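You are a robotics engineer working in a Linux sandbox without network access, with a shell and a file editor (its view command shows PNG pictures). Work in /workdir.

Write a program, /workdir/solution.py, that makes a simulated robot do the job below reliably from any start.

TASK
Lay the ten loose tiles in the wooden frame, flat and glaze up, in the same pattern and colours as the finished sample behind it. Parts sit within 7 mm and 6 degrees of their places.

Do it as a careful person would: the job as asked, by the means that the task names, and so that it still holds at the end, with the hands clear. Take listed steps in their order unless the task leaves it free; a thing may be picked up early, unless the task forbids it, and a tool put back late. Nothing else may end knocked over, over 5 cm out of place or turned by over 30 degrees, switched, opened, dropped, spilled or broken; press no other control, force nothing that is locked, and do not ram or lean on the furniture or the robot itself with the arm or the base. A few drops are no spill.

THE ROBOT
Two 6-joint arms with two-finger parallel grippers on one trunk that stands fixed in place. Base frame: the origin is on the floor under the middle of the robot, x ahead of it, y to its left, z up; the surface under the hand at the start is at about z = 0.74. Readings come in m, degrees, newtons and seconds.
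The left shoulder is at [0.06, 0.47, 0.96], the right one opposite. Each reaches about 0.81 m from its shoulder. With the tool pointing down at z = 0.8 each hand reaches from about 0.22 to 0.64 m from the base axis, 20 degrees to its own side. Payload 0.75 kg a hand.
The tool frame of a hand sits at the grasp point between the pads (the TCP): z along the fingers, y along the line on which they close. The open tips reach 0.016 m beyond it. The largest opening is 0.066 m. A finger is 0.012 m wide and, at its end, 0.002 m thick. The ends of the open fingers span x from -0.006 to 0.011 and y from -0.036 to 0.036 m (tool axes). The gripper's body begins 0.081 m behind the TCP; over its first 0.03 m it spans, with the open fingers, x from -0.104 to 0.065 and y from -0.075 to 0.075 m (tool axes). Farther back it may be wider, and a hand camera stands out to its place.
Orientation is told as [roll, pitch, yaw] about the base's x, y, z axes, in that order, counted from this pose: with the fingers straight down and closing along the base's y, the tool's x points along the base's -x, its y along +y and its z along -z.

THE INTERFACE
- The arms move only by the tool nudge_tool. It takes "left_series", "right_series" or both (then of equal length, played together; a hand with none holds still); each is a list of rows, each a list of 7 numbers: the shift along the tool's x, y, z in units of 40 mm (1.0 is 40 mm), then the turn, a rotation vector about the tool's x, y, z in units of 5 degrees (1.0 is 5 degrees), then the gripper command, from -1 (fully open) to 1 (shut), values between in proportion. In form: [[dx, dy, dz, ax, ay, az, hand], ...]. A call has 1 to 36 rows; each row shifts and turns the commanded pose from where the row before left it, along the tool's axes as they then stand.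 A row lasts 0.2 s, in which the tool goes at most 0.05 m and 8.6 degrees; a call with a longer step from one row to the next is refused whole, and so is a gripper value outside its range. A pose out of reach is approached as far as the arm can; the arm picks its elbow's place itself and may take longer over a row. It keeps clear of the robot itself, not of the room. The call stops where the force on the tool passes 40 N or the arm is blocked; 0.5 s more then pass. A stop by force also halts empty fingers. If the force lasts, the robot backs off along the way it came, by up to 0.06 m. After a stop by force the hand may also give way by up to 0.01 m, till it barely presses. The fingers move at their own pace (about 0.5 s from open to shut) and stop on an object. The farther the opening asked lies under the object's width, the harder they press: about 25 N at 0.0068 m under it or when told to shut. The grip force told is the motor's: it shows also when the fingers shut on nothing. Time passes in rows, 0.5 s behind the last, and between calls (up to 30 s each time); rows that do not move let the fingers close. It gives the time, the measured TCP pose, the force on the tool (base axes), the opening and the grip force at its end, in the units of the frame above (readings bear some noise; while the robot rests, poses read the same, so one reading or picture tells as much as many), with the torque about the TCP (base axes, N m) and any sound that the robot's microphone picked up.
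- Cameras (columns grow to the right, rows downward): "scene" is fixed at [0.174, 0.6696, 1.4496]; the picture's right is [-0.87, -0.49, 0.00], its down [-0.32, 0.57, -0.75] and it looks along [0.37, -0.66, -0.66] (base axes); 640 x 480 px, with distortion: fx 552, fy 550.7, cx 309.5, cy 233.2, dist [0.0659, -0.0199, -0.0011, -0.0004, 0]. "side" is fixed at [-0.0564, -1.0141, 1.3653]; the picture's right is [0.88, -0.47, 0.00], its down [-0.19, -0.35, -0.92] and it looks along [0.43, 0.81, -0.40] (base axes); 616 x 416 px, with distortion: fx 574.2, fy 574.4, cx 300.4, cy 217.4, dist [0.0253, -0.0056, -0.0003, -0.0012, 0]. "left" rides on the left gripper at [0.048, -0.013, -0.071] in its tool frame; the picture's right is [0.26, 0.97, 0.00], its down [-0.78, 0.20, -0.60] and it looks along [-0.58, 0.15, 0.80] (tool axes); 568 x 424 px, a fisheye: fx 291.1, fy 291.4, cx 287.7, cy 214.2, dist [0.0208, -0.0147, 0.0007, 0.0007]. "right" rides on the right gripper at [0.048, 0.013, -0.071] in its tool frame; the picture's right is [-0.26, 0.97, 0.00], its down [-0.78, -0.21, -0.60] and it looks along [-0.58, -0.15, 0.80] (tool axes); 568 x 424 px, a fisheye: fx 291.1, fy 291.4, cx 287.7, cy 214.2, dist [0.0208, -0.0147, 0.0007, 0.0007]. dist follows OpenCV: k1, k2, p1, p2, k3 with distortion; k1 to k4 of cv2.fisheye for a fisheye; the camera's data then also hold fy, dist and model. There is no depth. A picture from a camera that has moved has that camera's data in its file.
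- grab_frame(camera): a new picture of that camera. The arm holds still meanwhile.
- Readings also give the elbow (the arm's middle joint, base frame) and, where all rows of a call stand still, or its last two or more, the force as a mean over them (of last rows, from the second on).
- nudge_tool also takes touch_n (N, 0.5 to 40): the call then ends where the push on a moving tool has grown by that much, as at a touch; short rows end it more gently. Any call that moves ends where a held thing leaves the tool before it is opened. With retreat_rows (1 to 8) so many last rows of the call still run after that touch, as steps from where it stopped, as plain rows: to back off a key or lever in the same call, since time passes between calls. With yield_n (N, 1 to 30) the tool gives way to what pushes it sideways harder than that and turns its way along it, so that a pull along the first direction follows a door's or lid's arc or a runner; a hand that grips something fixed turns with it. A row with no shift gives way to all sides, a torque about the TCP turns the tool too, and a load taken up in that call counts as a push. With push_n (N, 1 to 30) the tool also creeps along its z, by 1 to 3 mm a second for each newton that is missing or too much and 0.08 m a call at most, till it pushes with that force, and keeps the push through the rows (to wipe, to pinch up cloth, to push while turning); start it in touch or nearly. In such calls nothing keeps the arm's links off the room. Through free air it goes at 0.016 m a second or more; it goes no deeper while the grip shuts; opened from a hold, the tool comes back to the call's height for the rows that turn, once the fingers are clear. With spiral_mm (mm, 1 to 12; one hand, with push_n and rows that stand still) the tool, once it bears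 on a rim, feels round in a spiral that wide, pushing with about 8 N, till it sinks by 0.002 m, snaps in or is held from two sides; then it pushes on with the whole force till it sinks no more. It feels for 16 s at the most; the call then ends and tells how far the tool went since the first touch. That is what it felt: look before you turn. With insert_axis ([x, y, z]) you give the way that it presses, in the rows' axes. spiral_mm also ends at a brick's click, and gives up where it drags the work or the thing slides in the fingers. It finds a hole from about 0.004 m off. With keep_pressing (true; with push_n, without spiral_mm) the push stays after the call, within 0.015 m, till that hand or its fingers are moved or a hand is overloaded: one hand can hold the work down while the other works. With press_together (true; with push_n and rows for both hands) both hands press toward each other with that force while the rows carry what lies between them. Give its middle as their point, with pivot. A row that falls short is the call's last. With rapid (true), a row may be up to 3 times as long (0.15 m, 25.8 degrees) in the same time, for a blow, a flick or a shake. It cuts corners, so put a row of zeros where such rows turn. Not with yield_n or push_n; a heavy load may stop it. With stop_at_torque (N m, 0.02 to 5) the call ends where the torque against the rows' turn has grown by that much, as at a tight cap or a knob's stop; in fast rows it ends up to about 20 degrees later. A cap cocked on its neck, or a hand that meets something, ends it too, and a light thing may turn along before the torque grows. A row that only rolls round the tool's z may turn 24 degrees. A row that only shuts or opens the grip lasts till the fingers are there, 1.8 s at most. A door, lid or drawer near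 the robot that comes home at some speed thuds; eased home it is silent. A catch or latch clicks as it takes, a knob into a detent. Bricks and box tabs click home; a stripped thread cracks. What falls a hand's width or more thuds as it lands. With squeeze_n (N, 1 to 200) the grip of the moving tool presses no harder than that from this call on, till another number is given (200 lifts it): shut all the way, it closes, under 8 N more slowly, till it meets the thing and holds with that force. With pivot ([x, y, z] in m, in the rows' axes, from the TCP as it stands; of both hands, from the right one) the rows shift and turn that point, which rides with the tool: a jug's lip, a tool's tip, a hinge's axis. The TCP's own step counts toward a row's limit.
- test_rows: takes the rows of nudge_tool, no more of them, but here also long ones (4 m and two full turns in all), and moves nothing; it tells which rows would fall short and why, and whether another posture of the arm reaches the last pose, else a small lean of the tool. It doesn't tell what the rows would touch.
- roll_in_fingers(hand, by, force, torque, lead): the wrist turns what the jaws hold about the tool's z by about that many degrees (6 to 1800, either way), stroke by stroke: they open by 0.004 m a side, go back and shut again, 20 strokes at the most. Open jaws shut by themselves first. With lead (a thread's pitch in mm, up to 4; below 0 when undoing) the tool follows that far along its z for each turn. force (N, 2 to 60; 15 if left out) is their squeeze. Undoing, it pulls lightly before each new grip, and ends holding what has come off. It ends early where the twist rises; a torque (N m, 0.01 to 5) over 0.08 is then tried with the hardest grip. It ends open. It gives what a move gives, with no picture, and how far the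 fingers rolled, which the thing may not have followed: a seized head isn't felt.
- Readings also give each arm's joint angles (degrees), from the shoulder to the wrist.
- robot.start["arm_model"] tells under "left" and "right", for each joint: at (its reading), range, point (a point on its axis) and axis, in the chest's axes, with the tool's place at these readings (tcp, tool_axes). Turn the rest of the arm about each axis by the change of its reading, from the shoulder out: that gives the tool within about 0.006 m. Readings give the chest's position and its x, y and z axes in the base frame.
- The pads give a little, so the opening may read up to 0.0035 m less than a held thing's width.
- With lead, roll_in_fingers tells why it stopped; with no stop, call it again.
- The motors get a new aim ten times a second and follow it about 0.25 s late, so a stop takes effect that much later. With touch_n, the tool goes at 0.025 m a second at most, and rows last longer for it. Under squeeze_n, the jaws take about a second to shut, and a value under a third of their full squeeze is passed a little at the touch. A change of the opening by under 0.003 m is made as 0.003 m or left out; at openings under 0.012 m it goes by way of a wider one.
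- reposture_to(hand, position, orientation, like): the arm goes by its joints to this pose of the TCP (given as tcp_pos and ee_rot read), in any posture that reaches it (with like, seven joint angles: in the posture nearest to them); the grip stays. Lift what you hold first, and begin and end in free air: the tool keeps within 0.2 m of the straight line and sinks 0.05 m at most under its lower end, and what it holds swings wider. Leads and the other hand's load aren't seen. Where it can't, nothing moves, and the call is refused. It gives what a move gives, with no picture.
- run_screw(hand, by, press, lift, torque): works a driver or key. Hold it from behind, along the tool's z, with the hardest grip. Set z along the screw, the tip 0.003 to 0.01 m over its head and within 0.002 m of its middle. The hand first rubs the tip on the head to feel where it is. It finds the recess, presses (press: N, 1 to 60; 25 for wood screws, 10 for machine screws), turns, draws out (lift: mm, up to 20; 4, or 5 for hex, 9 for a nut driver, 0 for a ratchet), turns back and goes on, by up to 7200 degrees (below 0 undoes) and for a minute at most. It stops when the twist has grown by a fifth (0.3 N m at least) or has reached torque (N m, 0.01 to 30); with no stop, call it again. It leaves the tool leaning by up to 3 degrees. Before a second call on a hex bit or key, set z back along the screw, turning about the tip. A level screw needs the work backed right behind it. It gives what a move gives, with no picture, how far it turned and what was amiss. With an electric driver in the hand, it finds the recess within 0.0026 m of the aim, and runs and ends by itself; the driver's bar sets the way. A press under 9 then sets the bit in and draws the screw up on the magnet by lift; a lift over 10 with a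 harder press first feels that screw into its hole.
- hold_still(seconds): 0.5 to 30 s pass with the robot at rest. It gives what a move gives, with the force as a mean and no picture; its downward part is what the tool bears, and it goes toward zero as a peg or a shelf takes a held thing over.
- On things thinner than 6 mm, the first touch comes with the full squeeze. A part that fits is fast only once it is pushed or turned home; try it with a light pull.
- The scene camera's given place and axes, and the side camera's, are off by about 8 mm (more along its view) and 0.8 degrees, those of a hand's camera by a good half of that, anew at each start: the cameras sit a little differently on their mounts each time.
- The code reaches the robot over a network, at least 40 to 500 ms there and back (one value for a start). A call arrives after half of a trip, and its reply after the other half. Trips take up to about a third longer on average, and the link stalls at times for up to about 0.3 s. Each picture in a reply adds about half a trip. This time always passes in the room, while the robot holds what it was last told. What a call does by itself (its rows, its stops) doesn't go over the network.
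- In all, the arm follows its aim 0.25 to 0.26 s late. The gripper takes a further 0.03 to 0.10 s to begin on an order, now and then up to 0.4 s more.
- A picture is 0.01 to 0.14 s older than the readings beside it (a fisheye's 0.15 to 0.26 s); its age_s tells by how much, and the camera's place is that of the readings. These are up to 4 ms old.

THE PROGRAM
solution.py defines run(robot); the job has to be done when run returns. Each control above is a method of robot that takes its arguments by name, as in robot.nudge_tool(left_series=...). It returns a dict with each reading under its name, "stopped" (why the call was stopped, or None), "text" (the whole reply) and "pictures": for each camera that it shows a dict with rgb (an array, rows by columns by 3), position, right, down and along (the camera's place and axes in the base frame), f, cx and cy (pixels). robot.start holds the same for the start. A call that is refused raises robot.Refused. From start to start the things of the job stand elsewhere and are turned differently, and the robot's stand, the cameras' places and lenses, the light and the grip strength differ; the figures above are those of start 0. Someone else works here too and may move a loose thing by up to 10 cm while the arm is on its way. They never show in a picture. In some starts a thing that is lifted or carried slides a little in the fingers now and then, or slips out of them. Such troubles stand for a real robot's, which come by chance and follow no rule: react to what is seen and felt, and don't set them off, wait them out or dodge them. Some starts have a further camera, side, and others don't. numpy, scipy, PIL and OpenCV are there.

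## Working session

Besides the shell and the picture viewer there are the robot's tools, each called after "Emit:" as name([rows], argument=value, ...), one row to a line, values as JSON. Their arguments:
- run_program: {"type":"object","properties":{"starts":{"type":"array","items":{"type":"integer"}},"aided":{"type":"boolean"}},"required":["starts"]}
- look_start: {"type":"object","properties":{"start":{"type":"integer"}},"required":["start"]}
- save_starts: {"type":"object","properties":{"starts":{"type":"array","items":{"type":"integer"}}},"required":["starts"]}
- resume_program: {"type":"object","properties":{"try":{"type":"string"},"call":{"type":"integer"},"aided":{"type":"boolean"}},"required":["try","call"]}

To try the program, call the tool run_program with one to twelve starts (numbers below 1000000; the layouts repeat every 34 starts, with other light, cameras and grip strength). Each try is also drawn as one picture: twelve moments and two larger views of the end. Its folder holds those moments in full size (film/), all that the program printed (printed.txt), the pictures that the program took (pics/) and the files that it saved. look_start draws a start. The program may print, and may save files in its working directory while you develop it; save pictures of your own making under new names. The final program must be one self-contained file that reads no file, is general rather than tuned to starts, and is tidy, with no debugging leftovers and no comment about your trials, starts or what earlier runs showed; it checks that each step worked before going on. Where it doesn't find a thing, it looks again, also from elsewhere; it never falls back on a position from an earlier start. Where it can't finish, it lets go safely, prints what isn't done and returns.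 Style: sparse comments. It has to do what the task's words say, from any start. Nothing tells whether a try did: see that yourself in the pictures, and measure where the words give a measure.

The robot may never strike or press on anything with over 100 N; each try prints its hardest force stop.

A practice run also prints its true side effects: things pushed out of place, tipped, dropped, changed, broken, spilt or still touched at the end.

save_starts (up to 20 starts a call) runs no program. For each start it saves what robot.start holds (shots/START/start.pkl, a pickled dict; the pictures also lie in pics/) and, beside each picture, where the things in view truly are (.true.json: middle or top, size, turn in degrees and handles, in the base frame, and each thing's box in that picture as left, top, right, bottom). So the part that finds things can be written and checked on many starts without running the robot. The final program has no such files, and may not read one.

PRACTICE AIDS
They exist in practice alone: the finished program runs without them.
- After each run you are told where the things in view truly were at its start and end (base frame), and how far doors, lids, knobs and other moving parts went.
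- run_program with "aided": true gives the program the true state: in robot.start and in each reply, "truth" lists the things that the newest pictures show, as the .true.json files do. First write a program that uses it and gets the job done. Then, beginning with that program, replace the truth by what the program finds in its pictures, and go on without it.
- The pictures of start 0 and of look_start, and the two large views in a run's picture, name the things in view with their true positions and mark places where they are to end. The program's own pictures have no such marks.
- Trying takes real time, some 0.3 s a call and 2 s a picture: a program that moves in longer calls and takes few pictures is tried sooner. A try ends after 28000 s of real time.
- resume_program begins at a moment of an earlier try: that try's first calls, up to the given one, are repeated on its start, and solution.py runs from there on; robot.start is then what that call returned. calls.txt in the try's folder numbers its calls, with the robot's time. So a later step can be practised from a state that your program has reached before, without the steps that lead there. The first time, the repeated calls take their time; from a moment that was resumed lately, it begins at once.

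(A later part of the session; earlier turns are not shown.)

```bash
cd /workdir/dev; cat p3_arm.py
```

```text
class Friction:
    """Per joint, the reading minus the command: a usual part, a part of this posture, and one by direction."""

    DRIFT = np.array([0.05, 0.2, 0.2, 0.1, 0.1, 0.1]) * DEG
    NOISE = np.array([0.03, 0.05, 0.08, 0.45, 0.45, 0.45]) * DEG

    def __init__(self):
        self.parts = np.array([[0, 1.3, 0, 0, 0, 0], np.zeros(6), [-0.13, -0.9, -0.33, -0.25, -0.2, -0.2]]).T * DEG
        doubt = np.array([[0.05, 0.3, 0.2, 0.1, 0.1, 0.1], self.DRIFT / DEG, [0.04, 0.15, 0.1, 0.1, 0.1, 0.1]]).T * DEG
        self.doubt = doubt[:, :, None] ** 2 * np.eye(3)

    def lag(self, way, load):
        return (self.terms(way, load) * self.parts).sum(1)

    @staticmethod
    def terms(way, load):
        scale = np.array([1, load, 1, 1, 1, 1])
        return np.c_[scale, np.ones(6), way * scale]

    def travel(self, angle):
        keep = np.exp(-(angle + 0.3 * DEG) / (15 * DEG))
        self.parts[:, 1] *= keep
        self.doubt = self.doubt * np.outer([1, keep, 1], [1, keep, 1])
        self.doubt[:, 1, 1] += (1 - keep ** 2) * self.DRIFT ** 2

    def learn(self, way, load, lag, moved):
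        h = self.terms(way, load)
        pull = (self.doubt @ h[..., None])[..., 0]
        gain = pull / ((pull * h).sum(1) + self.NOISE ** 2)[:, None] * moved[:, None]
        self.parts += gain * np.clip(lag - self.lag(way, load), -DEG, DEG)[:, None]
        self.doubt -= gain[:, :, None] * pull[:, None]


class Arm:
    """One arm: its joint model, what the pictures have shown about that model's errors, and its moves."""

    # Joint offsets, camera mount shift and turn, shift of the arm's base, shift of the tool that the joints make up.
    DOUBT = np.r_[np.array([1.5, 1, 1, 4, 3, 4]) * DEG, [0.005] * 3, [0.5 * DEG] * 3, 0.014, 0.014, 0.004, [0.002] * 3]
    PLAY = np.r_[np.array([0.06, 0.06, 0.06, 0.15, 0.15, 0.15]) * DEG, np.zeros(12)]
    MARGIN = np.array([5, 0.7, 14, 5, 5, 5]) * DEG
    GIVE = 0.15 * DEG

    def __init__(self, robot, name):
        self.robot, self.name = robot, name
        model = robot.start["arm_model"][name]
        self.joints = [i for i, (low, high) in enumerate(model["range"]) if high > low]
        axes, chest = np.array(robot.start["chest axes"]).T, np.array(robot.start["chest position"])
        self.zero = np.array(model["at"])[self.joints] * DEG
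        self.low, self.high = np.array(model["range"])[self.joints].T * DEG + [self.MARGIN, -self.MARGIN]
        self.pivots = np.array(model["point"])[self.joints] @ axes.T + chest
        self.axes = np.array(model["axis"])[self.joints] @ axes.T
        self.axes /= np.linalg.norm(self.axes, axis=1)[:, None]
        self.home = (axes @ model["tcp"] + chest, Rotation.from_matrix(axes @ np.array(model["tool_axes"]).T).as_matrix())
        self.shoulder = self.pivots[1]
        self.side = np.sign(self.shoulder[1])
        self.hand = np.linalg.norm(self.home[0] - self.pivots[4])
        self.upper, self.fore = np.linalg.norm(np.diff(self.pivots[[1, 2, 4]], axis=0), axis=1)
        elbow = self.forward(self.high)[3][2] - self.shoulder
        self.droop = np.arccos(elbow[2] / self.upper)
        self.error, self.origin, root = np.zeros(18), np.zeros(3), np.diag(self.DOUBT)
        # The errors turn the hand by degrees, yet hardly shift fingertips that point down ahead of the shoulder.
        ahead = self.postures(self.shoulder + [0.45, 0, -0.17], TOOL_DOWN)[0]
        root[15:] -= self.slope(ahead)[:3] @ root[:6]
        self.doubt = root @ root.T
        self.friction, self.grip, self.way, self.adrift = Friction(), OPEN, np.ones(6), True
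        self.read(robot.start)
        self.command, self.aim = self.q, self.forward(self.q)[:2]
        view = View(robot.start["pictures"][name])
        self.mount = (self.aim[1].T @ (view.p - self.aim[0]), self.aim[1].T @ view.R)

    def forward(self, q):
        R, t, axes, pivots = np.eye(3), np.zeros(3), [], []
        for axis, pivot, angle in zip(self.axes, self.pivots, q - self.zero):
            axes.append(R @ axis)
            pivots.append(R @ pivot + t)
            Q = turn(axis * angle)
            t, R = t + R @ (pivot - Q @ pivot), R @ Q
        return R @ self.home[0] + t, R @ self.home[1], np.array(axes), np.array(pivots)

    def slope(self, q):
        p, _, axes, pivots = self.forward(q)
        return np.vstack([np.cross(axes, p - pivots).T, axes.T])

    def pose(self, q=None, error=None):
        """True place of TIP, true tool axes, and their Jacobian."""
        q, error = self.q if q is None else q, self.error if error is None else error
        J = self.slope(q)
        p, R, axes, pivots = self.forward(q + error[:6] + np.linalg.solve(J.T @ J + 1e-4 * np.eye(6), error[15:] @ J[:3]))
        p = p + R @ TIP
        return p + error[12:15], R, np.vstack([np.cross(axes, p - pivots).T, axes.T])

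    @property
    def shift(self):
        return self.error[12:15] + self.error[15:]

    @property
    def tip(self):
        return self.pose()[0]

    def camera(self, error=None):
        error = self.error if error is None else error
        p, R, _ = self.pose(error=error)
        return p + R @ (self.mount[0] + error[6:9] - TIP), R @ turn(error[9:12]) @ self.mount[1]

    def camera_slope(self):
        p, R = self.camera()
        moved = [self.camera(self.error + 1e-5 * d) for d in np.eye(18)]
        return np.array([np.r_[a - p, turn_of(B @ R.T)] for a, B in moved]).T * 1e5

    def sight(self, view):
        """Put a view at the camera's modelled pose; gives the root of that pose's covariance."""
        (p, R, _), (view.p, view.R) = self.pose(), self.camera()
        view.mask_hand(p + np.outer(np.linspace(-0.3, 0.3, 61), R[:, 1]))
        return np.c_[self.camera_slope() @ np.linalg.cholesky(self.doubt), full_root(0.0003, 0.08 * DEG)]

    def learn(self, moved, narrow=None):
        """Take over how far a picture moved the view that sight gave."""
        root = np.linalg.cholesky(self.doubt)
        self.error = self.error + root @ moved[:18]
        if narrow is not None:
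            self.doubt = root @ narrow[:18] @ narrow[:18].T @ root.T

    def learn_tip(self, seen):
        """Fit the camera's mount to where it sees TIP, given in the camera's axes."""
        arm = turn(self.error[9:12]) @ self.mount[1] @ seen
        slope = np.c_[np.zeros((3, 6)), np.eye(3), np.cross(np.eye(3), arm).T, np.zeros((3, 6))]
        gain = self.doubt @ slope.T @ np.linalg.inv(slope @ self.doubt @ slope.T + np.eye(3) * 0.0004 ** 2)
        self.error = self.error + gain @ (TIP - self.mount[0] - self.error[6:9] - arm)
        self.doubt = self.doubt - gain @ slope @ self.doubt

    def read(self, state):
        """Take the joint readings, refined by the TCP's, which are rounded apart from them."""
        self.state, self.gap = state, state[self.name + "_finger_gap"]
        q = np.array(state[self.name + "_joint angles"])[self.joints] * DEG
        R = Rotation.from_euler("xyz", state[self.name + "_ee_rot"], degrees=True).as_matrix() @ TOOL_DOWN
        p, Q, axes, pivots = self.forward(q)
        J = np.vstack([6 * np.cross(axes, p - pivots).T, axes.T])
        miss = np.r_[6 * (state[self.name + "_tcp_pos"] - p), turn_of(R @ Q.T)]
        self.q = q + np.linalg.solve(J.T @ J + np.eye(6), J.T @ miss)

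    def spare(self, tip, R):
        """How much reach is left at this pose, as read and in truth; low down, the shoulder's limit cuts it short."""
        wrist, left = tip - R @ (TIP + UP * self.hand) - self.shoulder, np.inf
        for shift, droop in ((self.shift, self.droop + self.error[1]), (self.origin, self.droop + DEG)):
            out, up = np.linalg.norm(wrist[..., :2] - shift[:2], axis=-1), wrist[..., 2] - shift[2]
            tilt = np.minimum(np.arctan2(out, up), droop)
            left = np.minimum(left, self.fore - np.hypot(out - self.upper * np.sin(tilt), up - self.upper * np.cos(tilt)))
        return left

    def find_origin(self, spot):
        """Place the robot's base among the things seen; the readings are truest of fingertips that point down."""
        q = self.approach(spot, TOOL_DOWN, self.q, list(range(6)))
        self.origin = (self.pose(q)[0] - self.pose(q, 0 * self.error)[0]) * LEVEL

    def approach(self, tip, R, q, free):
        """Set the free joints, within their limits, for the tip's place first and the tool's turn second."""
        weight = np.array([1.0] * 3 + [0.02 if len(free) > 3 else 0] * 3)
        for _ in range(40):
            p, Q, J = self.pose(q)
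            miss, joints = np.r_[tip - p, turn_of(R @ Q.T)] * weight, free
            for _ in range(2):
                A, step = J[:, joints] * weight[:, None], np.zeros(6)
                step[joints] = np.linalg.solve(A.T @ A + 1e-8 * np.eye(len(joints)), A.T @ miss)
                joints = [j for j in joints if not (q[j] <= self.low[j] and step[j] < 0 or q[j] >= self.high[j] and step[j] > 0)]
            q = np.clip(q + step * min(1, 0.4 / (np.abs(step).max() + 1e-12)), self.low, self.high)
            if np.abs(step).max() < 1e-4:
                break
        return q

    def postures(self, tip, R):
        """The joint readings, for either bend of the wrist, that truly give this pose."""
        wrist = tip - R @ (TIP + UP * self.hand) - self.shoulder - self.shift
        q = np.array([-self.side * bearing(wrist), 35 * DEG, 80 * DEG, 0, 0, 0]) - self.error[:6]
        for _ in range(12):
            _, _, axes, pivots = self.forward(q + self.error[:6])
            J = np.cross(axes[:3], pivots[4] - pivots[:3]).T
            step = np.linalg.solve(J.T @ J + 1e-7 * np.eye(3), J.T @ (wrist + self.shoulder - pivots[4]))
            q[:3] += step * min(1, 0.5 / (np.abs(step).max() + 1e-12))
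            q[2] = max(q[2], self.low[2])
        _, Q, axes, _ = self.forward(q + self.error[:6])
        side = np.cross(axes[3], axes[4])
        basis = np.array([axes[3], axes[4], side]).T
        M = basis.T @ R @ Q.T @ basis
        found = []
        for sign in (1, -1):
            bend = [np.arctan2(sign * M[1, 0], -sign * M[2, 0]), sign * np.arccos(np.clip(M[0, 0], -1, 1)),
                    np.arctan2(sign * M[0, 1], sign * M[0, 2])]
            goal = self.approach(tip, R, wrap(q + np.r_[0, 0, 0, bend]), list(range(6)))
            p, Q1, _ = self.pose(goal)
            if np.linalg.norm(p - tip) < 0.001 and np.linalg.norm(turn_of(Q1 @ R.T)) < 2 * DEG:
                found.append(goal)
        return found

    def route(self, tip, R, start, step=0.025):
        """Joint targets that take the tip along a straight line while the tool turns as evenly as it can to R."""
        p, R0, _ = self.pose(start)
        swing, options = turn_of(R @ R0.T), []
        for goal in self.postures(tip, R):
            n = int(max(np.linalg.norm(tip - p) / step, np.abs(goal - start).max() / (8 * DEG))) + 1
            path, q, worst = [], start, 0
            for s in np.arange(1, n) / n:
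                Q = turn(swing * s) @ R0
                q = self.approach(p + (tip - p) * s, Q, np.r_[q[:3], start[3] + (goal[3] - start[3]) * s, q[4:]], [0, 1, 2, 4, 5])
                worst = max(worst, np.linalg.norm(turn_of(self.pose(q)[1] @ Q.T)))
                path.append(q)
            if np.abs(q - goal).max() > 40 * DEG:
                path = [self.approach(p + (tip - p) * s, R, start + (goal - start) * s, [0, 1, 2]) for s in np.arange(1, n) / n]
                worst += 60 * DEG
            options.append((worst + 0.03 * np.abs(goal - start).max() + 0.3 * max(abs(goal[3]) - 100 * DEG, 0), path + [goal]))
        if not options:
            raise Upset("out of reach")
        return min(options, key=lambda option: option[0])[1]

    def line(self, tip, step=0.006):
        """Joint targets for a short straight move with the wrist at rest, as its joints stick and slip."""
        p, R, _ = self.pose()
        n = int(np.linalg.norm(tip - p) / step) + 1
        return [self.approach(p + (tip - p) * k / n, R, self.q, [0, 1, 2]) for k in range(1, n + 1)]

    def send(self, commands):
        """Play joint commands as rows of tool steps, splitting any that are too long."""
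        squeeze = float(np.clip(1 - 2 * self.grip / OPEN, -1, 1))
        rows = []
        for command in commands:
            (p, R), (p1, R1) = self.aim, self.forward(command)[:2]
            spin = turn_of(R.T @ R1)
            n = int(max(np.linalg.norm(p1 - p) / 0.045, np.linalg.norm(spin) / (8 * DEG))) + 1
            for _ in range(n):
                rows.append([*map(float, np.r_[R.T @ (p1 - p) / 0.04, spin / (5 * DEG)] / n), squeeze])
                R = R @ turn(spin / n)
            self.command, self.aim = command, (p1, R1)
        for first in range(0, len(rows), 36):
            self.read(self.robot.nudge_tool(**{self.name + "_series": rows[first:first + 36]}))
            if self.state["stopped"] or "out of reach" in self.state["text"]:
                self.command, self.aim, self.adrift = self.q, self.forward(self.q)[:2], True
                raise Upset(self.state["stopped"] or "the arm fell short")

    def anchor(self):
        """At the start and after a stop the commanded pose is unknown; a move to the present pose makes it known again."""
        pose = [self.state[self.name + key] for key in ("_tcp_pos", "_ee_rot", "_joint angles")]
        self.adrift = False
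        self.read(self.robot.reposture_to(hand=self.name, position=pose[0], orientation=pose[1], like=pose[2]))
        self.command, self.aim = self.q, self.forward(self.q)[:2]

    def load(self, q):
        return np.linalg.norm((self.forward(q)[3][4] - self.shoulder)[:2]) / 0.55

    def trail(self):
        """How far the joints trail their commands; the stiff first one by no more than its friction, so that no push builds up."""
        lag = self.q - self.command
        lag[0] = np.clip(lag[0], self.friction.lag(1, 1)[0] - self.GIVE, self.friction.lag(-1, 1)[0] + self.GIVE)
        return lag

    def follow(self, path, free=True):
        """Run through joint targets, leading each joint by its friction, and learn that friction in free air."""
        travel = np.abs(path - self.q).max(0)
        self.friction.travel(travel[:3].max())
        self.doubt = self.doubt + np.diag(self.PLAY ** 2) * min(1, 0.1 + travel.max() / (20 * DEG))
        commands, before, lag, moved = [], self.q, self.trail(), np.zeros(6, bool)
        goes_on = travel < (0 if free else 1.5 * DEG)
        for q in path:
            moves = np.abs(q - before) > 0.03 * DEG
            goes_on &= ~moves | (np.sign(q - before) == self.way)
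            self.way, moved = np.where(moves, np.sign(q - before), self.way), moved | moves
            lag = np.where(moves & ~goes_on, self.friction.lag(self.way, self.load(q)), lag)
            commands.append(q - lag)
            before = np.where(moves, q, before)
        self.send(commands + commands[-1:])
        if free:
            self.friction.learn(self.way, self.load(self.q), self.q - self.command, moved)

    def fingers(self, opening):
        """Ease off whatever the hand presses on, then open or shut it."""
        if np.abs(self.q - self.command - self.trail()).max() > 0.1 * DEG:
            self.send([self.q - self.trail()])
        self.grip = opening
        self.send([self.command])
```

```bash
cd /workdir/dev; cat mont.py; cat rr.py; python3 mont.py 025_start127 280 286 287 291 292 337 338 341; grep -E "^(27[8-9]|28[0-9]|29[0-5]) " ../runs/025_start127/moves.txt
```

```text
import cv2,numpy as np,sys
d=sys.argv[1]; ims=[cv2.imread('/workdir/runs/%s/v%03d.jpg'%(d,int(n))) for n in sys.argv[2:]]
ims=[cv2.resize(i,(568,424)) if i is not None else np.zeros((424,568,3),np.uint8) for i in ims]
for i,n in zip(ims,sys.argv[2:]): cv2.putText(i,n,(5,415),0,0.7,(0,255,255),2)
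if len(ims)%2: ims.append(ims[0]*0)
cv2.imwrite('/workdir/view/a.png',np.vstack([np.hstack(ims[k:k+2]) for k in range(0,len(ims),2)]))
"""rr.py RUN side n...: condensed replies"""
import sys,re
for l in open('/workdir/runs/%s/replies.txt'%sys.argv[1]):
    if l.split()[0][1:] in sys.argv[3:]:
        parts=l.strip().split(' | '); s=sys.argv[2]
        print(parts[0][:60],*[p.replace(s+'_','') for p in parts[1:] if (p.startswith(s) or not p.startswith(('left','right','chest'))) and 'finger' not in p],sep=' | ')
279 r 1 dq [-8.21, -10.85, 20.08, -134.01, 51.75, 109.44] miss [0.08, -0.32, 0.42, -4.17, -0.09, 4.39] lag [-0.14, 1.88, 1.06, -4.03, -0.27, 4.29] mm [0.41, -2.19, 1.31] q5 5
281 r 1 dq [0.09, 2.67, -0.68, 2.43, -1.68, -2.64] miss [0.08, 0.26, -0.25, -6.67, -0.03, 6.5] lag [-0.09, 0.34, 0.69, -6.91, 0.16, 6.75] mm [2.85, -2.14, -0.76] q5 3
282 r 1 dq [0.3, 0.26, 0.03, 0.0, 0.0, 0.0] miss [0.06, 0.12, 0.06, 0.91, -0.21, -0.69] lag [-0.07, 0.43, 0.19, -6.0, -0.05, 6.06] mm [-1.29, 1.17, -1.46] q5 3
283 r 1 dq [-0.15, -0.14, 0.02, 0.0, 0.0, 0.0] miss [-0.03, -0.09, 0.11, 2.11, 0.2, -2.29] lag [0.19, 2.17, 0.3, -3.89, 0.15, 3.77] mm [-1.13, -0.08, -0.42] q5 3
284 r 0 dq [-0.05, 1.39, -0.95, 0.0, 0.0, 0.0] miss [-0.1, -0.02, -0.12, 3.21, -0.17, -3.19] lag [0.09, 0.32, 0.63, -0.68, -0.03, 0.59] mm [0.09, 1.68, 1.32] q5 3
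285 r 0 dq [-0.11, 0.0, 0.19, 0.0, 0.0, 0.0] miss [0.01, 0.16, -0.22, 1.29, -0.02, -1.41] lag [0.1, 0.48, -0.08, 0.62, -0.05, -0.82] mm [0.04, 1.27, -0.29] q5 3
288 r 0 dq [-1.0, 2.05, -3.5, 0.0, 0.0, 0.0] miss [0.03, -0.11, -0.04, 0.3, 0.09, -0.29] lag [0.13, 0.24, 0.68, 0.92, 0.05, -1.12] mm [0.09, 0.53, 1.38] q5 3
289 r 0 dq [-0.56, 1.7, -2.67, 0.0, 0.0, 0.0] miss [0.11, -0.1, -0.23, -1.83, 0.27, 1.77] lag [0.23, 0.26, 0.47, -0.91, 0.32, 0.66] mm [1.03, 0.25, 2.2] q5 3
290 r 1 dq [0.15, -4.39, 2.93, 0.0, 0.0, 0.0] miss [-0.05, -0.26, 0.11, 0.34, -0.06, -0.16] lag [-0.22, 2.0, 0.18, -0.57, 0.26, 0.49] mm [0.31, -0.03, 2.43] q5 3
293 r 1 dq [5.6, 2.13, -5.89, -37.58, 22.61, 56.49] miss [-0.05, 0.12, 0.07, -0.15, 0.05, 0.29] lag [-0.26, 0.32, 0.8, -0.06, -0.13, 0.25] mm [0.03, -1.22, -1.71] q5 26
```

```bash
cd /workdir/dev; cat p5_world.py p2_vision.py
```

```text
class World:
    """What the pictures have shown of the frame, the tiles and the sample."""

    def __init__(self, frame):
        self.frame, self.tiles, self.sighted, self.readings = frame, [], [], []
        self.board = Body([frame.p[0] + 0.01, frame.p[1], BOARD_Z - BOARD_HALF[2]], frame.yaw, [(np.zeros(3), BOARD_HALF, "wood")])
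        table = (UP * TABLE_Z, np.eye(3), 2 * LEVEL)
        easel = (np.r_[frame.p[:2] + [0.25, 0], SAMPLE_Z], turn([0, -SAMPLE_SLOPE, 0]), np.array([0.18, 0.2, 0.003]))
        self.furniture = [table, easel] + self.board.boxes()

    @property
    def bodies(self):
        return [self.frame] + [tile for tile in self.tiles if tile.found]

    def boxes(self, without=None):
        return self.furniture + [box for body in self.bodies if body is not without for box in body.boxes()]

    def walls(self, without, level):
        """The boxes that stand above that level."""
        return [box for box in self.boxes(without) if box[0][2] + box[2][2] > level + 0.003]

    def level(self, p):
        """Height of what a tile with this middle would lie on."""
        framed = (np.abs(self.frame.local(p)[..., :2]) < FRAME_IN).all(-1)
        aboard = (np.abs(self.board.local(p)[..., :2]) < BOARD_HALF[:2]).all(-1)
        return np.where(framed, FLOOR_Z, np.where(aboard, BOARD_Z, TABLE_Z))

    def lay(self, tile):
        level = self.level(tile.p)
        tile.p, tile.R, tile.flat = tile.p * LEVEL + UP * (level + THICK / 2), about_z(tile.yaw), True
        tile.carrier = self.frame if level == FLOOR_Z else None

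    def refit(self, view, tile, shift=0.007, spin=6 * DEG, also=None):
        """Seek a tile near its place, lying flat or else propped on something; keep a pose only if it fits."""
        bodies = self.bodies if tile in self.bodies else self.bodies + [tile]
        before, rating = (tile.p, tile.R, tile.flat), (tile.fit, tile.shown)
        reach = int(np.clip(2.2 * shift * view.f[0] / np.linalg.norm(tile.p - view.p), 6, 60))
        best = 0.0, before, rating
        for flat in (True, False):
            tile.p, tile.R, tile.flat = before
            if flat or tile.flat:
                self.lay(tile)
            if not flat and tile.flat:
                tile.p, tile.flat = tile.p + UP * 0.004, False
            root = flat_root(shift, spin) if flat else np.diag([shift, shift, 0.004, 8 * DEG, 8 * DEG, spin])
            edges = align(view, bodies, [tile], {tile: root}, ((reach, 50 if flat else 150), (max(reach // 4, 4), 10), (3, 1)), also)
            if edges:
                score = edges.rate(tile) - self.oddness(tile)
                if score > max(best[0], 0.42) and tile.shown >= 3 and tile.fit > 0.3:
                    best = score, (tile.p, tile.R, flat), (tile.fit, tile.shown)
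            if best[0] > 0.72 and not also:
                break
        (tile.p, tile.R, tile.flat), (tile.fit, tile.shown) = best[1:]
        if tile.flat or not self.raised(tile):
            self.lay(tile)
        return best[0]

    def oddness(self, tile):
        """How much speaks against a tile's pose: cutting into a wall, hovering, or being propped at all."""
        level = self.level(tile.p)
        if tile.flat:
            return 40 * np.clip(-clearance(tile.place(tile.rim) - UP * 0.02, self.walls(tile, level)) - 0.003, 0, 0.003)
        low = tile.place(tile.corners)[:, 2].min() - level
        hover = max(abs(self.support(tile)) - 0.003, min(low - 0.0015, 0.006 - low), 0)
        return 0.08 + 40 * hover + 0.1 * (not self.raised(tile))

    def refit_held(self, view, tile, grip, across):
        """Let a held tile slide and swing between the pads if that fits clearly better; gives the root of its pose covariance."""
        axes = np.array([np.cross(across, tile.R[:, 2]), across, tile.R[:, 2]]).T
        twists = np.block([[axes, np.cross(axes.T, tile.p - grip).T], [np.zeros((3, 3)), axes]])
        still = twists * [0.0012, 0.0007, 0.001, DEG, 1.5 * DEG, DEG]
        moved = twists * [0.003, 0.001, 0.002, DEG, 3.5 * DEG, DEG]
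        p, R, options = tile.p, tile.R, []
        changes = itertools.product([moved], np.linspace(-0.012, 0.012, 5), (-6 * DEG, 0, 6 * DEG))
        for root, slide, swing in [(still, 0, 0), *changes]:
            Q = turn(across * swing)
            tile.p, tile.R = grip + Q @ (p + axes[:, 0] * slide - grip), Q @ R
            edges = align(view, self.bodies, [tile], {tile: root}, ((8 if root is still else 20, 30), (6, 5), (3, 1)))
            options.append(((edges.fit.mean() if edges else 0) - 0.08 * (root is moved) - 5 * abs(slide), tile.p, tile.R))
        _, tile.p, tile.R = max(options, key=lambda option: option[0])
        return still

    def raised(self, tile):
        """Whether a corner of a tile is high enough to rest on a rail or on another tile."""
        return tile.place(tile.corners)[:, 2].max() > self.level(tile.p) + THICK + 0.0048

    def support(self, tile):
        """How far a tile's underside hovers over the things beneath it."""
        return clearance(tile.place(tile.rim * 0.97 - UP * THICK / 2), self.boxes(tile))

    def observe(self, view, root, loose, held=None):
        """Fit the view and all bodies together, those in loose less bound to their places; None if that fails."""
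        bodies = self.bodies
        before = [(body.p, body.R) for body in bodies]
        free = {view: root}
        for body in bodies:
            slack = 0.0025 if body in loose else 0.0006
            spin = slack / (0.2 if body is self.frame else 0.07)
            free[body] = held[1] if held and body is held[0] else flat_root(slack, spin) if body.flat else full_root(slack, spin)
        edges = align(view, bodies, bodies, free, ((16, 20), (5, 1), (3, 1)) if view.fisheye else ((4, 1), (3, 1)))
        for body in bodies:
            body.fit, body.shown = 0.0, 0
            if edges:
                edges.rate(body)
        if edges and edges.fit.mean() > 0.35:
            for tile in bodies[1:]:
                if not (tile.flat or tile.carrier is view or self.raised(tile)):
                    self.lay(tile)
            return edges
        for body, pose in zip(bodies, before):
            body.p, body.R = pose
        return None

    def review(self, view):
        """Seek those bodies anew that should show well and do not; one that is missed twice is lost."""
        for body in self.bodies:
            way = view.p - body.p
            plain = body.shown >= 6 and way[2] > 0.35 * np.linalg.norm(way) and body.carrier is not view
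            if plain and body.fit < 0.25 and not (self.refind_frame(view) if body is self.frame else self.refit(view, body)):
                body.missed += 1
                body.found = body.missed < 2
            elif plain:
                body.missed = 0

    def refind_frame(self, view):
        """Seek the frame round its last place; the tiles in it are taken to have gone with it."""
        seen, frame = frame_in(view, self.frame.p, 0.14), self.frame
        if seen is None or seen.fit < 0.5:
            return False
        Q = seen.R @ frame.R.T
        for tile in self.tiles:
            if tile.carrier is frame:
                tile.p, tile.R = seen.p + Q @ (tile.p - frame.p), Q @ tile.R
        frame.p, frame.R, frame.found, frame.missed = seen.p, seen.R, True, 0
        return True

    def refind_tile(self, view, tile):
        """Seek a lost tile at its last place, and else all over the board."""
        if self.refit(view, tile) > 0.6 and not self.taken(view, tile):
            tile.found, tile.missed = True, 0
            return
        for seen in self.discover(view, np.array([BOARD_Z, FLOOR_Z - 0.005, FLOOR_Z, FLOOR_Z + 0.008]) + THICK):
            lost = [tile for tile in self.tiles if not tile.found and tile.cells == seen.cells and seen.colour in (tile.colour, "white")]
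            if lost:
                min(lost, key=lambda tile: np.linalg.norm(tile.p - seen.p) + (tile.colour != seen.colour)).become(seen)

    def take_stock(self, view):
        """Let a view vote for the loose tiles that it shows, and note their colours and the sample's."""
        self.tiles = []
        for seen in self.discover(view, [BOARD_Z + THICK]):
            self.tiles.append(seen)
            same = next((tile for tile in self.sighted if tile.cells == seen.cells and np.linalg.norm(tile.p - seen.p) < 0.02), None)
            if same is None:
                self.sighted.append(seen)
            else:
                same.votes += seen.votes
                same.become(same if same.found else seen)
                same.paint(seen.hues)
        self.tiles = []
        for tile in sorted(self.sighted, key=lambda tile: -tile.votes):
            if tile.found and len(self.tiles) < TILES and not self.overlaps(tile):
                self.tiles.append(tile)
        if (wood := wood_tone(view, self.bodies, self.frame)) is not None:
            for tile in self.tiles:
                if tile.fit > 0.45:
                    tile.paint(tile_hues(view, self.bodies, tile, wood)[0])
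            if reading := read_sample(view, self.frame, wood):
                self.readings.append(reading)

    def discover(self, view, heights):
        """Yield the unknown tiles that show with their tops at these heights, the clearest first."""
        wood, options = wood_tone(view, self.bodies, self.frame), []
        for height in heights if wood is not None else []:
            for score, p, yaw, cells in tile_spots(view, self.board, height):
                tile = Tile(p - UP * THICK / 2, yaw, "white", cells)
                if self.taken(view, tile):
                    continue
                top = tile_hues(view, self.bodies + [tile], tile, wood)[1]
                if top is None or np.linalg.norm(top[1:] - wood[1:]) < 0.1 and top[0] < wood[0] + 0.15:
                    continue
                tile.paint(hues_of(top[1:] - wood[1:] + WOOD))
                tile.flat = abs(self.level(p) + THICK - height) < 0.002
                fit = self.refit(view, tile, 0.004, 4 * DEG)
                tile.paint(tile_hues(view, self.bodies + [tile], tile, wood)[0])
                if fit > 0.62 - 0.2 * score and (tile.colour != "white" or top[0] > wood[0] - 0.15):
                    tile.votes = fit + score - 0.8
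                    options.append(tile)
        for tile in sorted(options, key=lambda tile: -tile.votes - tile.flat):
            if not self.taken(view, tile):
                yield tile

    def overlaps(self, tile):
        inner = tile.place(tile.rim * 0.6 + UP * 0.002)
        return any((np.abs(other.local(inner)) < other.half + UP * 0.002).all(1).any() for other in self.bodies[1:])

    def taken(self, view, tile):
        """Whether a known tile already fills this one's place, or accounts for it in the picture."""
        rays = tile.place(tile.rim * 0.6 + UP * 0.002) - view.p
        who = cast(view.p, rays / np.linalg.norm(rays, axis=1)[:, None], self.bodies)[1]
        return self.overlaps(tile) or any(i and body.fit > 0.4 and (who == i).mean() > 0.7 for i, body in enumerate(self.bodies))

    def pattern(self):
        """The slots for the tiles found, and how many cells and tiles seem to be of another colour; no slots while anything is missing."""
        tiles = self.bodies[1:]
        if not self.readings or len(tiles) != TILES or sum(tile.cells for tile in tiles) != CELLS ** 2:
            return [], np.inf
        hues = np.max([hues for hues, _ in self.readings], axis=0)
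        slots = best_pattern(hues, np.mean([seams for _, seams in self.readings], axis=0), tiles)
        shown = np.array(COLOURS)[hues.argmax(1)].reshape(CELLS, CELLS)
        return slots, sum(colour != slot.colour for slot in slots for colour in (slot.tile.colour, *shown[tuple(slot.spots.T)]))

    def misfit(self, slot):
        """How far a slot's tile lies from its place, and by what angle."""
        tile = slot.tile
        return (np.linalg.norm(self.frame.local(tile.p) - slot.middle),
                abs(wrap(tile.yaw - self.frame.yaw - slot.yaw, tile.period)))

    def seated(self, slot, shift, spin):
        off, turned = self.misfit(slot)
        return slot.tile.found and slot.tile.flat and off < shift and turned < spin
TONE = np.array([[0.2, 0.2, 0.2], [0.8, -0.8, 0.0], [0.4, 0.4, -0.8]], np.float32).T


def tone(rgb):
    """Log brightness, red-green and yellow-blue: steps in these ignore gain and colour cast."""
    return np.log(np.asarray(rgb, np.float32) + 14) @ TONE


def sample(image, px, fill=0):
    px = px.astype(np.float32)
    return cv2.remap(image, px[..., 0], px[..., 1], cv2.INTER_LINEAR, borderValue=fill)


class View:
    def __init__(self, pic):
        self.rgb = np.asarray(pic["rgb"], np.float32)
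        self.size = np.array(self.rgb.shape[1::-1])
        self.f = np.array([pic["f"], pic.get("fy", pic["f"])], float)
        self.c = np.array([pic["cx"], pic["cy"]], float)
        self.k = np.r_[np.asarray(pic.get("dist", []), float), np.zeros(5)][:5]
        self.fisheye = pic.get("model") == "fisheye"
        self.p = np.array(pic["position"], float)
        self.R = Rotation.from_matrix(np.array([pic["right"], pic["down"], pic["along"]]).T).as_matrix()
        soft = cv2.GaussianBlur(self.rgb, (0, 0), 1)
        top = soft.max(2)
        level = np.percentile(top, 75)
        robot = ((top < 0.3 * level) & (top - soft.min(2) < 0.09 * level)).astype(np.uint8)
        robot = cv2.morphologyEx(robot, cv2.MORPH_OPEN, np.ones((7, 7), np.uint8))
        self.hidden = cv2.dilate(robot, np.ones((5, 5), np.uint8)).astype(np.float32)

    def mask_hand(self, line):
        """A hand's camera sees the hand only below this line of points; dark patches above it are shadows."""
        px = self.pixels(line)
        rows, columns = np.ogrid[:self.size[1], :self.size[0]]
        above = rows < np.interp(columns, *px[px[:, 0].argsort()].T) - 6
        self.hidden[above & (np.hypot(columns - self.c[0], rows - self.c[1]) < self.f[0])] = 0
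        self.hidden = cv2.morphologyEx(self.hidden, cv2.MORPH_CLOSE, np.ones((23, 23), np.uint8))

    def pixels(self, points):
        x, y, z = np.moveaxis((points - self.p) @ self.R, -1, 0)
        k = self.k
        if self.fisheye:
            r = np.hypot(x, y) + 1e-12
            a = np.arctan2(r, z)
            s = np.minimum(a * a, 2.2)
            g = a * (1 + s * (k[0] + s * (k[1] + s * (k[2] + s * k[3])))) / r
            return np.stack([x * g, y * g], -1) * self.f + self.c
        z = np.maximum(z, 1e-3)
        x, y = x / z, y / z
        s = np.minimum(x * x + y * y, 1.5)
        g = 1 + s * (k[0] + s * (k[1] + s * k[4]))
        return np.stack([x * g + 2 * k[2] * x * y + k[3] * (s + 2 * x * x),
                         y * g + 2 * k[3] * x * y + k[2] * (s + 2 * y * y)], -1) * self.f + self.c

    def rays(self, px):
        K = np.array([[self.f[0], 0, self.c[0]], [0, self.f[1], self.c[1]], [0, 0, 1]])
        px = np.asarray(px, float).reshape(-1, 1, 2)
        flat = cv2.fisheye.undistortPoints(px, K, self.k[:4]) if self.fisheye else cv2.undistortPoints(px, K, self.k)
        d = np.c_[flat.reshape(-1, 2), np.ones(len(px))]
        return d / np.linalg.norm(d, axis=1)[:, None] @ self.R.T

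    def shows(self, points):
        px = self.pixels(points)
        inside = (px > 3).all(1) & (px < self.size - 4).all(1)
        return inside & (sample(self.hidden, px[None], 1)[0] == 0)


def cast(origin, rays, bodies):
    """Distance, body index and paint of the face that each ray hits first, and whether it is glazed or may lie in a dark seam."""
    reach, who = np.full(len(rays), np.inf), np.full(len(rays), -1)
    paints, (glazed, sunk) = np.tile(np.array(PAINT["wood"][0], float), (len(rays), 1)), np.zeros((2, len(rays)), bool)
    for i, body in enumerate(bodies):
        d = body.R.T @ rays.T
        d[np.abs(d) < 1e-9] = 1e-9
        for middle, half, paint in body.parts:
            centre, spread = (middle - (origin - body.p) @ body.R)[:, None] / d, half[:, None] / np.abs(d)
            near = centre - spread
            t = near.max(0)
            hit = (t < (centre + spread).min(0)) & (t > 0) & (t < reach)
            top = near[2, hit] == t[hit]
            reach[hit], who[hit], glazed[hit], sunk[hit] = t[hit], i, top & (paint in COLOURS), ~top | (paint == "floor")
            paints[hit] = np.where(top[:, None], *PAINT[paint])
    return reach, who, paints, glazed, sunk


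def outline(body, view, pitch):
    """Points and directions along the edges of a body that face the camera, evenly spaced in the picture."""
    eye = (view.p - body.p) @ body.R
    middles, axes, lengths = [], [], []
    for middle, half, _ in body.parts:
        for axis, signs in itertools.product(range(3), CORNERS[:4, 1:]):
            out = np.insert(signs, axis, 0)
            if ((eye - middle - out * half) * out > 0).any():
                middles.append(middle + out * half)
                axes.append(axis)
                lengths.append(half[axis] - 0.002)
    if not middles:
        return np.zeros((0, 3)), np.zeros((0, 3))
    middles, ways = body.p + np.array(middles) @ body.R.T, body.R.T[axes]
    u = np.linspace(-1, 1, 17) * np.array(lengths)[:, None]
    px = view.pixels(middles[:, None] + u[..., None] * ways[:, None])
    runs = np.cumsum(np.minimum(np.linalg.norm(np.diff(px, axis=1, prepend=px[:, :1]), axis=2), 100), axis=1)
    counts = (runs[:, -1] / pitch + 0.6).astype(int)
    u = np.concatenate([np.interp((np.arange(n) + 0.5) / max(n, 1) * run[-1], run, v) for n, run, v in zip(counts, runs, u)])
    ways = np.repeat(ways, counts, axis=0)
    return np.repeat(middles, counts, axis=0) + u[:, None] * ways, ways


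class Edges:
    """Visible model edges of the chosen bodies, each point with its best matches across the edge."""

    def __init__(self, view, bodies, chosen, reach):
        self.count, self.bodies = 0, bodies
        parts = [outline(body, view, (7 if view.fisheye else 3.5) * (1.5 if reach > 30 else 1)) for body in chosen]
        owner = np.repeat([bodies.index(body) for body in chosen], [len(part[0]) for part in parts])
        if len(owner) < 4:
            return
        points, ways = np.concatenate(parts, axis=1)
        keep = view.shows(points)
        if keep.sum() < 4:
            return
        points, ways, owner = points[keep], ways[keep], owner[keep]
        px, distance = view.pixels(points), np.linalg.norm(points - view.p, axis=1)
        along = view.pixels(points + ways * 1e-4) - px
        along /= np.linalg.norm(along, axis=1)[:, None] + 1e-12
        normal = along[:, ::-1] * [1, -1]
        rays = np.vstack([view.rays(px - normal * 1.2), view.rays(px + normal * 1.2), (points - view.p) / distance[:, None]])
        depth, who, paints, glazed, sunk = (a.reshape(3, len(px), -1) for a in cast(view.p, rays, bodies))
        own, held = who[..., 0] == owner, np.array([body.carrier is view for body in bodies])[owner]
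        glared = np.where(glazed, 0.25 * paints + 0.75 * 235, paints)
        shaded = np.where(np.where(held, ~own, sunk[..., 0])[..., None], 0.2 * paints, paints)
        steps = np.array([tone(p[1]) - tone(p[0]) for p in (paints, glared, shaded)])
        keep = (depth[2, :, 0] > distance - 0.0015) & (np.linalg.norm(steps[0], axis=1) > 0.1)
        keep &= np.where(held, own[0] != own[1], own[0] | own[1])  # a held tile's faces are lit alike: only its outline counts
        if keep.sum() < 4:
            return
        self.points, self.ways, self.owner, self.px, self.normal = (a[keep] for a in (points, ways, owner, px, normal))
        self.count = len(self.points)
        self.match(view, along[keep], steps[:, keep], reach)
        self.slope = np.stack([((view.pixels(self.points + d * 1e-5) - self.px) * self.normal).sum(1) * 1e5
                               for d in np.eye(3)], 1)

    def match(self, view, along, steps, reach):
        u = np.arange(-reach - 3, reach + 3.1, 0.5)
        line = self.px[:, None] + u[None, :, None] * self.normal[:, None]
        profile = sum(sample(view.rgb, line + a * along[:, None]) for a in (-1.5, 0, 1.5)) / 3
        tones = tone(profile)
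        sharp = np.linalg.norm(profile[:, 7:-5] - profile[:, 5:-7] + profile[:, 8:-4] - profile[:, 4:-8], axis=2)
        seen = (tones[:, 8:-4] + tones[:, 10:-2] - tones[:, 4:-8] - tones[:, 2:-10]) / 2
        strength = np.linalg.norm(seen, axis=2) + 1e-6
        score = 0.4 * np.clip(strength / 0.1 - 0.2, 0, 1)
        for step, trust in zip(steps, (1, 0.7, 1)):
            size = np.linalg.norm(step, axis=1)[:, None] + 1e-6
            agree = (seen * step[:, None]).sum(2) / (strength * size)
            score = np.maximum(score, trust * np.clip((agree - 0.35) / 0.5, 0, 1)
                               * np.clip(strength / (0.5 * np.maximum(size, 0.2)) - 0.15, 0, 1))
        peak = np.zeros_like(sharp, bool)
        peak[:, 1:-1] = (sharp[:, 1:-1] >= sharp[:, :-2]) & (sharp[:, 1:-1] > sharp[:, 2:])
        score = score * peak * np.clip(sharp / 25, 0, 1) * (sample(view.hidden, line, 1)[:, 6:-6] == 0)
        rows = np.arange(self.count)[:, None]
        best = np.argsort(-score, axis=1)[:, :4]
        i = np.clip(best, 1, sharp.shape[1] - 2)
        a, b, c = sharp[rows, i - 1], sharp[rows, i], sharp[rows, i + 1]
        self.offset = u[6:-6][i] + 0.5 * np.clip(0.5 * (a - c) / np.minimum(a - 2 * b + c, -1e-6), -1, 1)
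        self.score = score[rows, best]

    def join(self, other):
        """Take in the points of another view."""
        for name in ("points", "ways", "owner", "slope", "offset", "score") if other.count else ():
            setattr(self, name, np.concatenate([getattr(edges, name) for edges in (self, other) if edges.count]))
        self.count += other.count

    def settle(self, J, centre, guesses, widths, weight=0.3):
        """Anneal from each guess toward the matches under a unit prior about centre; keep the best."""
        for width in widths:
            pull = self.nearness(guesses @ J.T, width)
            total = pull.sum(2)
            target = (pull * self.offset).sum(2) / (total + 1e-9)
            total = total / (total + 0.25) * weight / max(width * width / 2, 0.6)
            info = (J.T * total[:, None]) @ J + np.eye(len(centre))
            guesses = np.linalg.solve(info, ((total * target) @ J + centre)[..., None])[..., 0]
        fits = self.nearness(guesses @ J.T, widths[-1]).max(2)
        best = (fits.sum(1) * weight - 0.25 * ((guesses - centre) ** 2).sum(1)).argmax()
        self.fit, self.info = fits[best], info[best]
        return guesses[best]

    def rate(self, body):
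        """Note how many points a body shows and how well they fit, along whichever of its level axes does worse."""
        mine = self.owner == self.bodies.index(body)
        groups = [self.fit[mine & (np.abs(self.ways @ axis) > 0.9)] for axis in body.R.T[:2]]
        body.shown = min(map(len, groups))
        body.fit = min(group.mean() for group in groups) if body.shown else 0.0
        return self.fit[mine].mean() if mine.any() else 0.0

    def nearness(self, shifts, width):
        return self.score * np.exp(-0.5 * np.minimum(((self.offset - shifts[:, :, None]) / width) ** 2, 60))


def align(view, bodies, chosen, free, levels, also=None):
    """Shift and turn the view and the bodies named in free onto the picture's edges.

    free maps each to a 6 x k root of its pose covariance; levels are (reach in px, guesses).
    A body moves with its carrier, and also may be a second view. Returns the last edges, or None if none show.
    """
    rng = np.random.default_rng(0)
    ends = np.cumsum([0] + [root.shape[1] for root in free.values()])
    spans = {thing: slice(a, b) for thing, a, b in zip(free, ends, ends[1:])}
    moved, edges = np.zeros(ends[-1]), None
    for reach, tries in levels:
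        found = Edges(view, bodies, chosen, reach)
        if also:
            found.join(Edges(also, bodies, chosen, reach))
        if not found.count:
            break
        edges, columns = found, []
        for thing, root in free.items():
            rides = np.array([thing in (body, body.carrier) for body in bodies])[edges.owner] - float(thing is view)
            columns.append(np.c_[edges.slope, np.cross(edges.points - thing.p, edges.slope)] @ root * rides[:, None])
        J = np.hstack(columns)
        guesses = rng.normal(size=(tries, len(moved)))
        guesses[0] = 0
        guesses *= min(1.3, 0.45 * reach / (np.sqrt(((guesses @ J.T) ** 2).mean()) + 1e-9))
        step = edges.settle(J, -moved, guesses, np.geomspace(max(reach / 4, 1.3), max(reach / 25, 1.1), 9))
        moved += step
        for thing, root in free.items():
            twist = root @ step[spans[thing]]
            Q, pivot = turn(twist[3:]), thing.p
            for part in [thing] + [body for body in bodies if body.carrier is thing]:
                part.p, part.R = pivot + Q @ (part.p - pivot) + twist[:3], Q @ part.R
    if edges:
        spread = np.linalg.inv(edges.info)
        edges.moved = {thing: moved[span] for thing, span in spans.items()}
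        edges.narrow = {thing: np.linalg.cholesky(spread[span, span]) for thing, span in spans.items()}
    return edges
```

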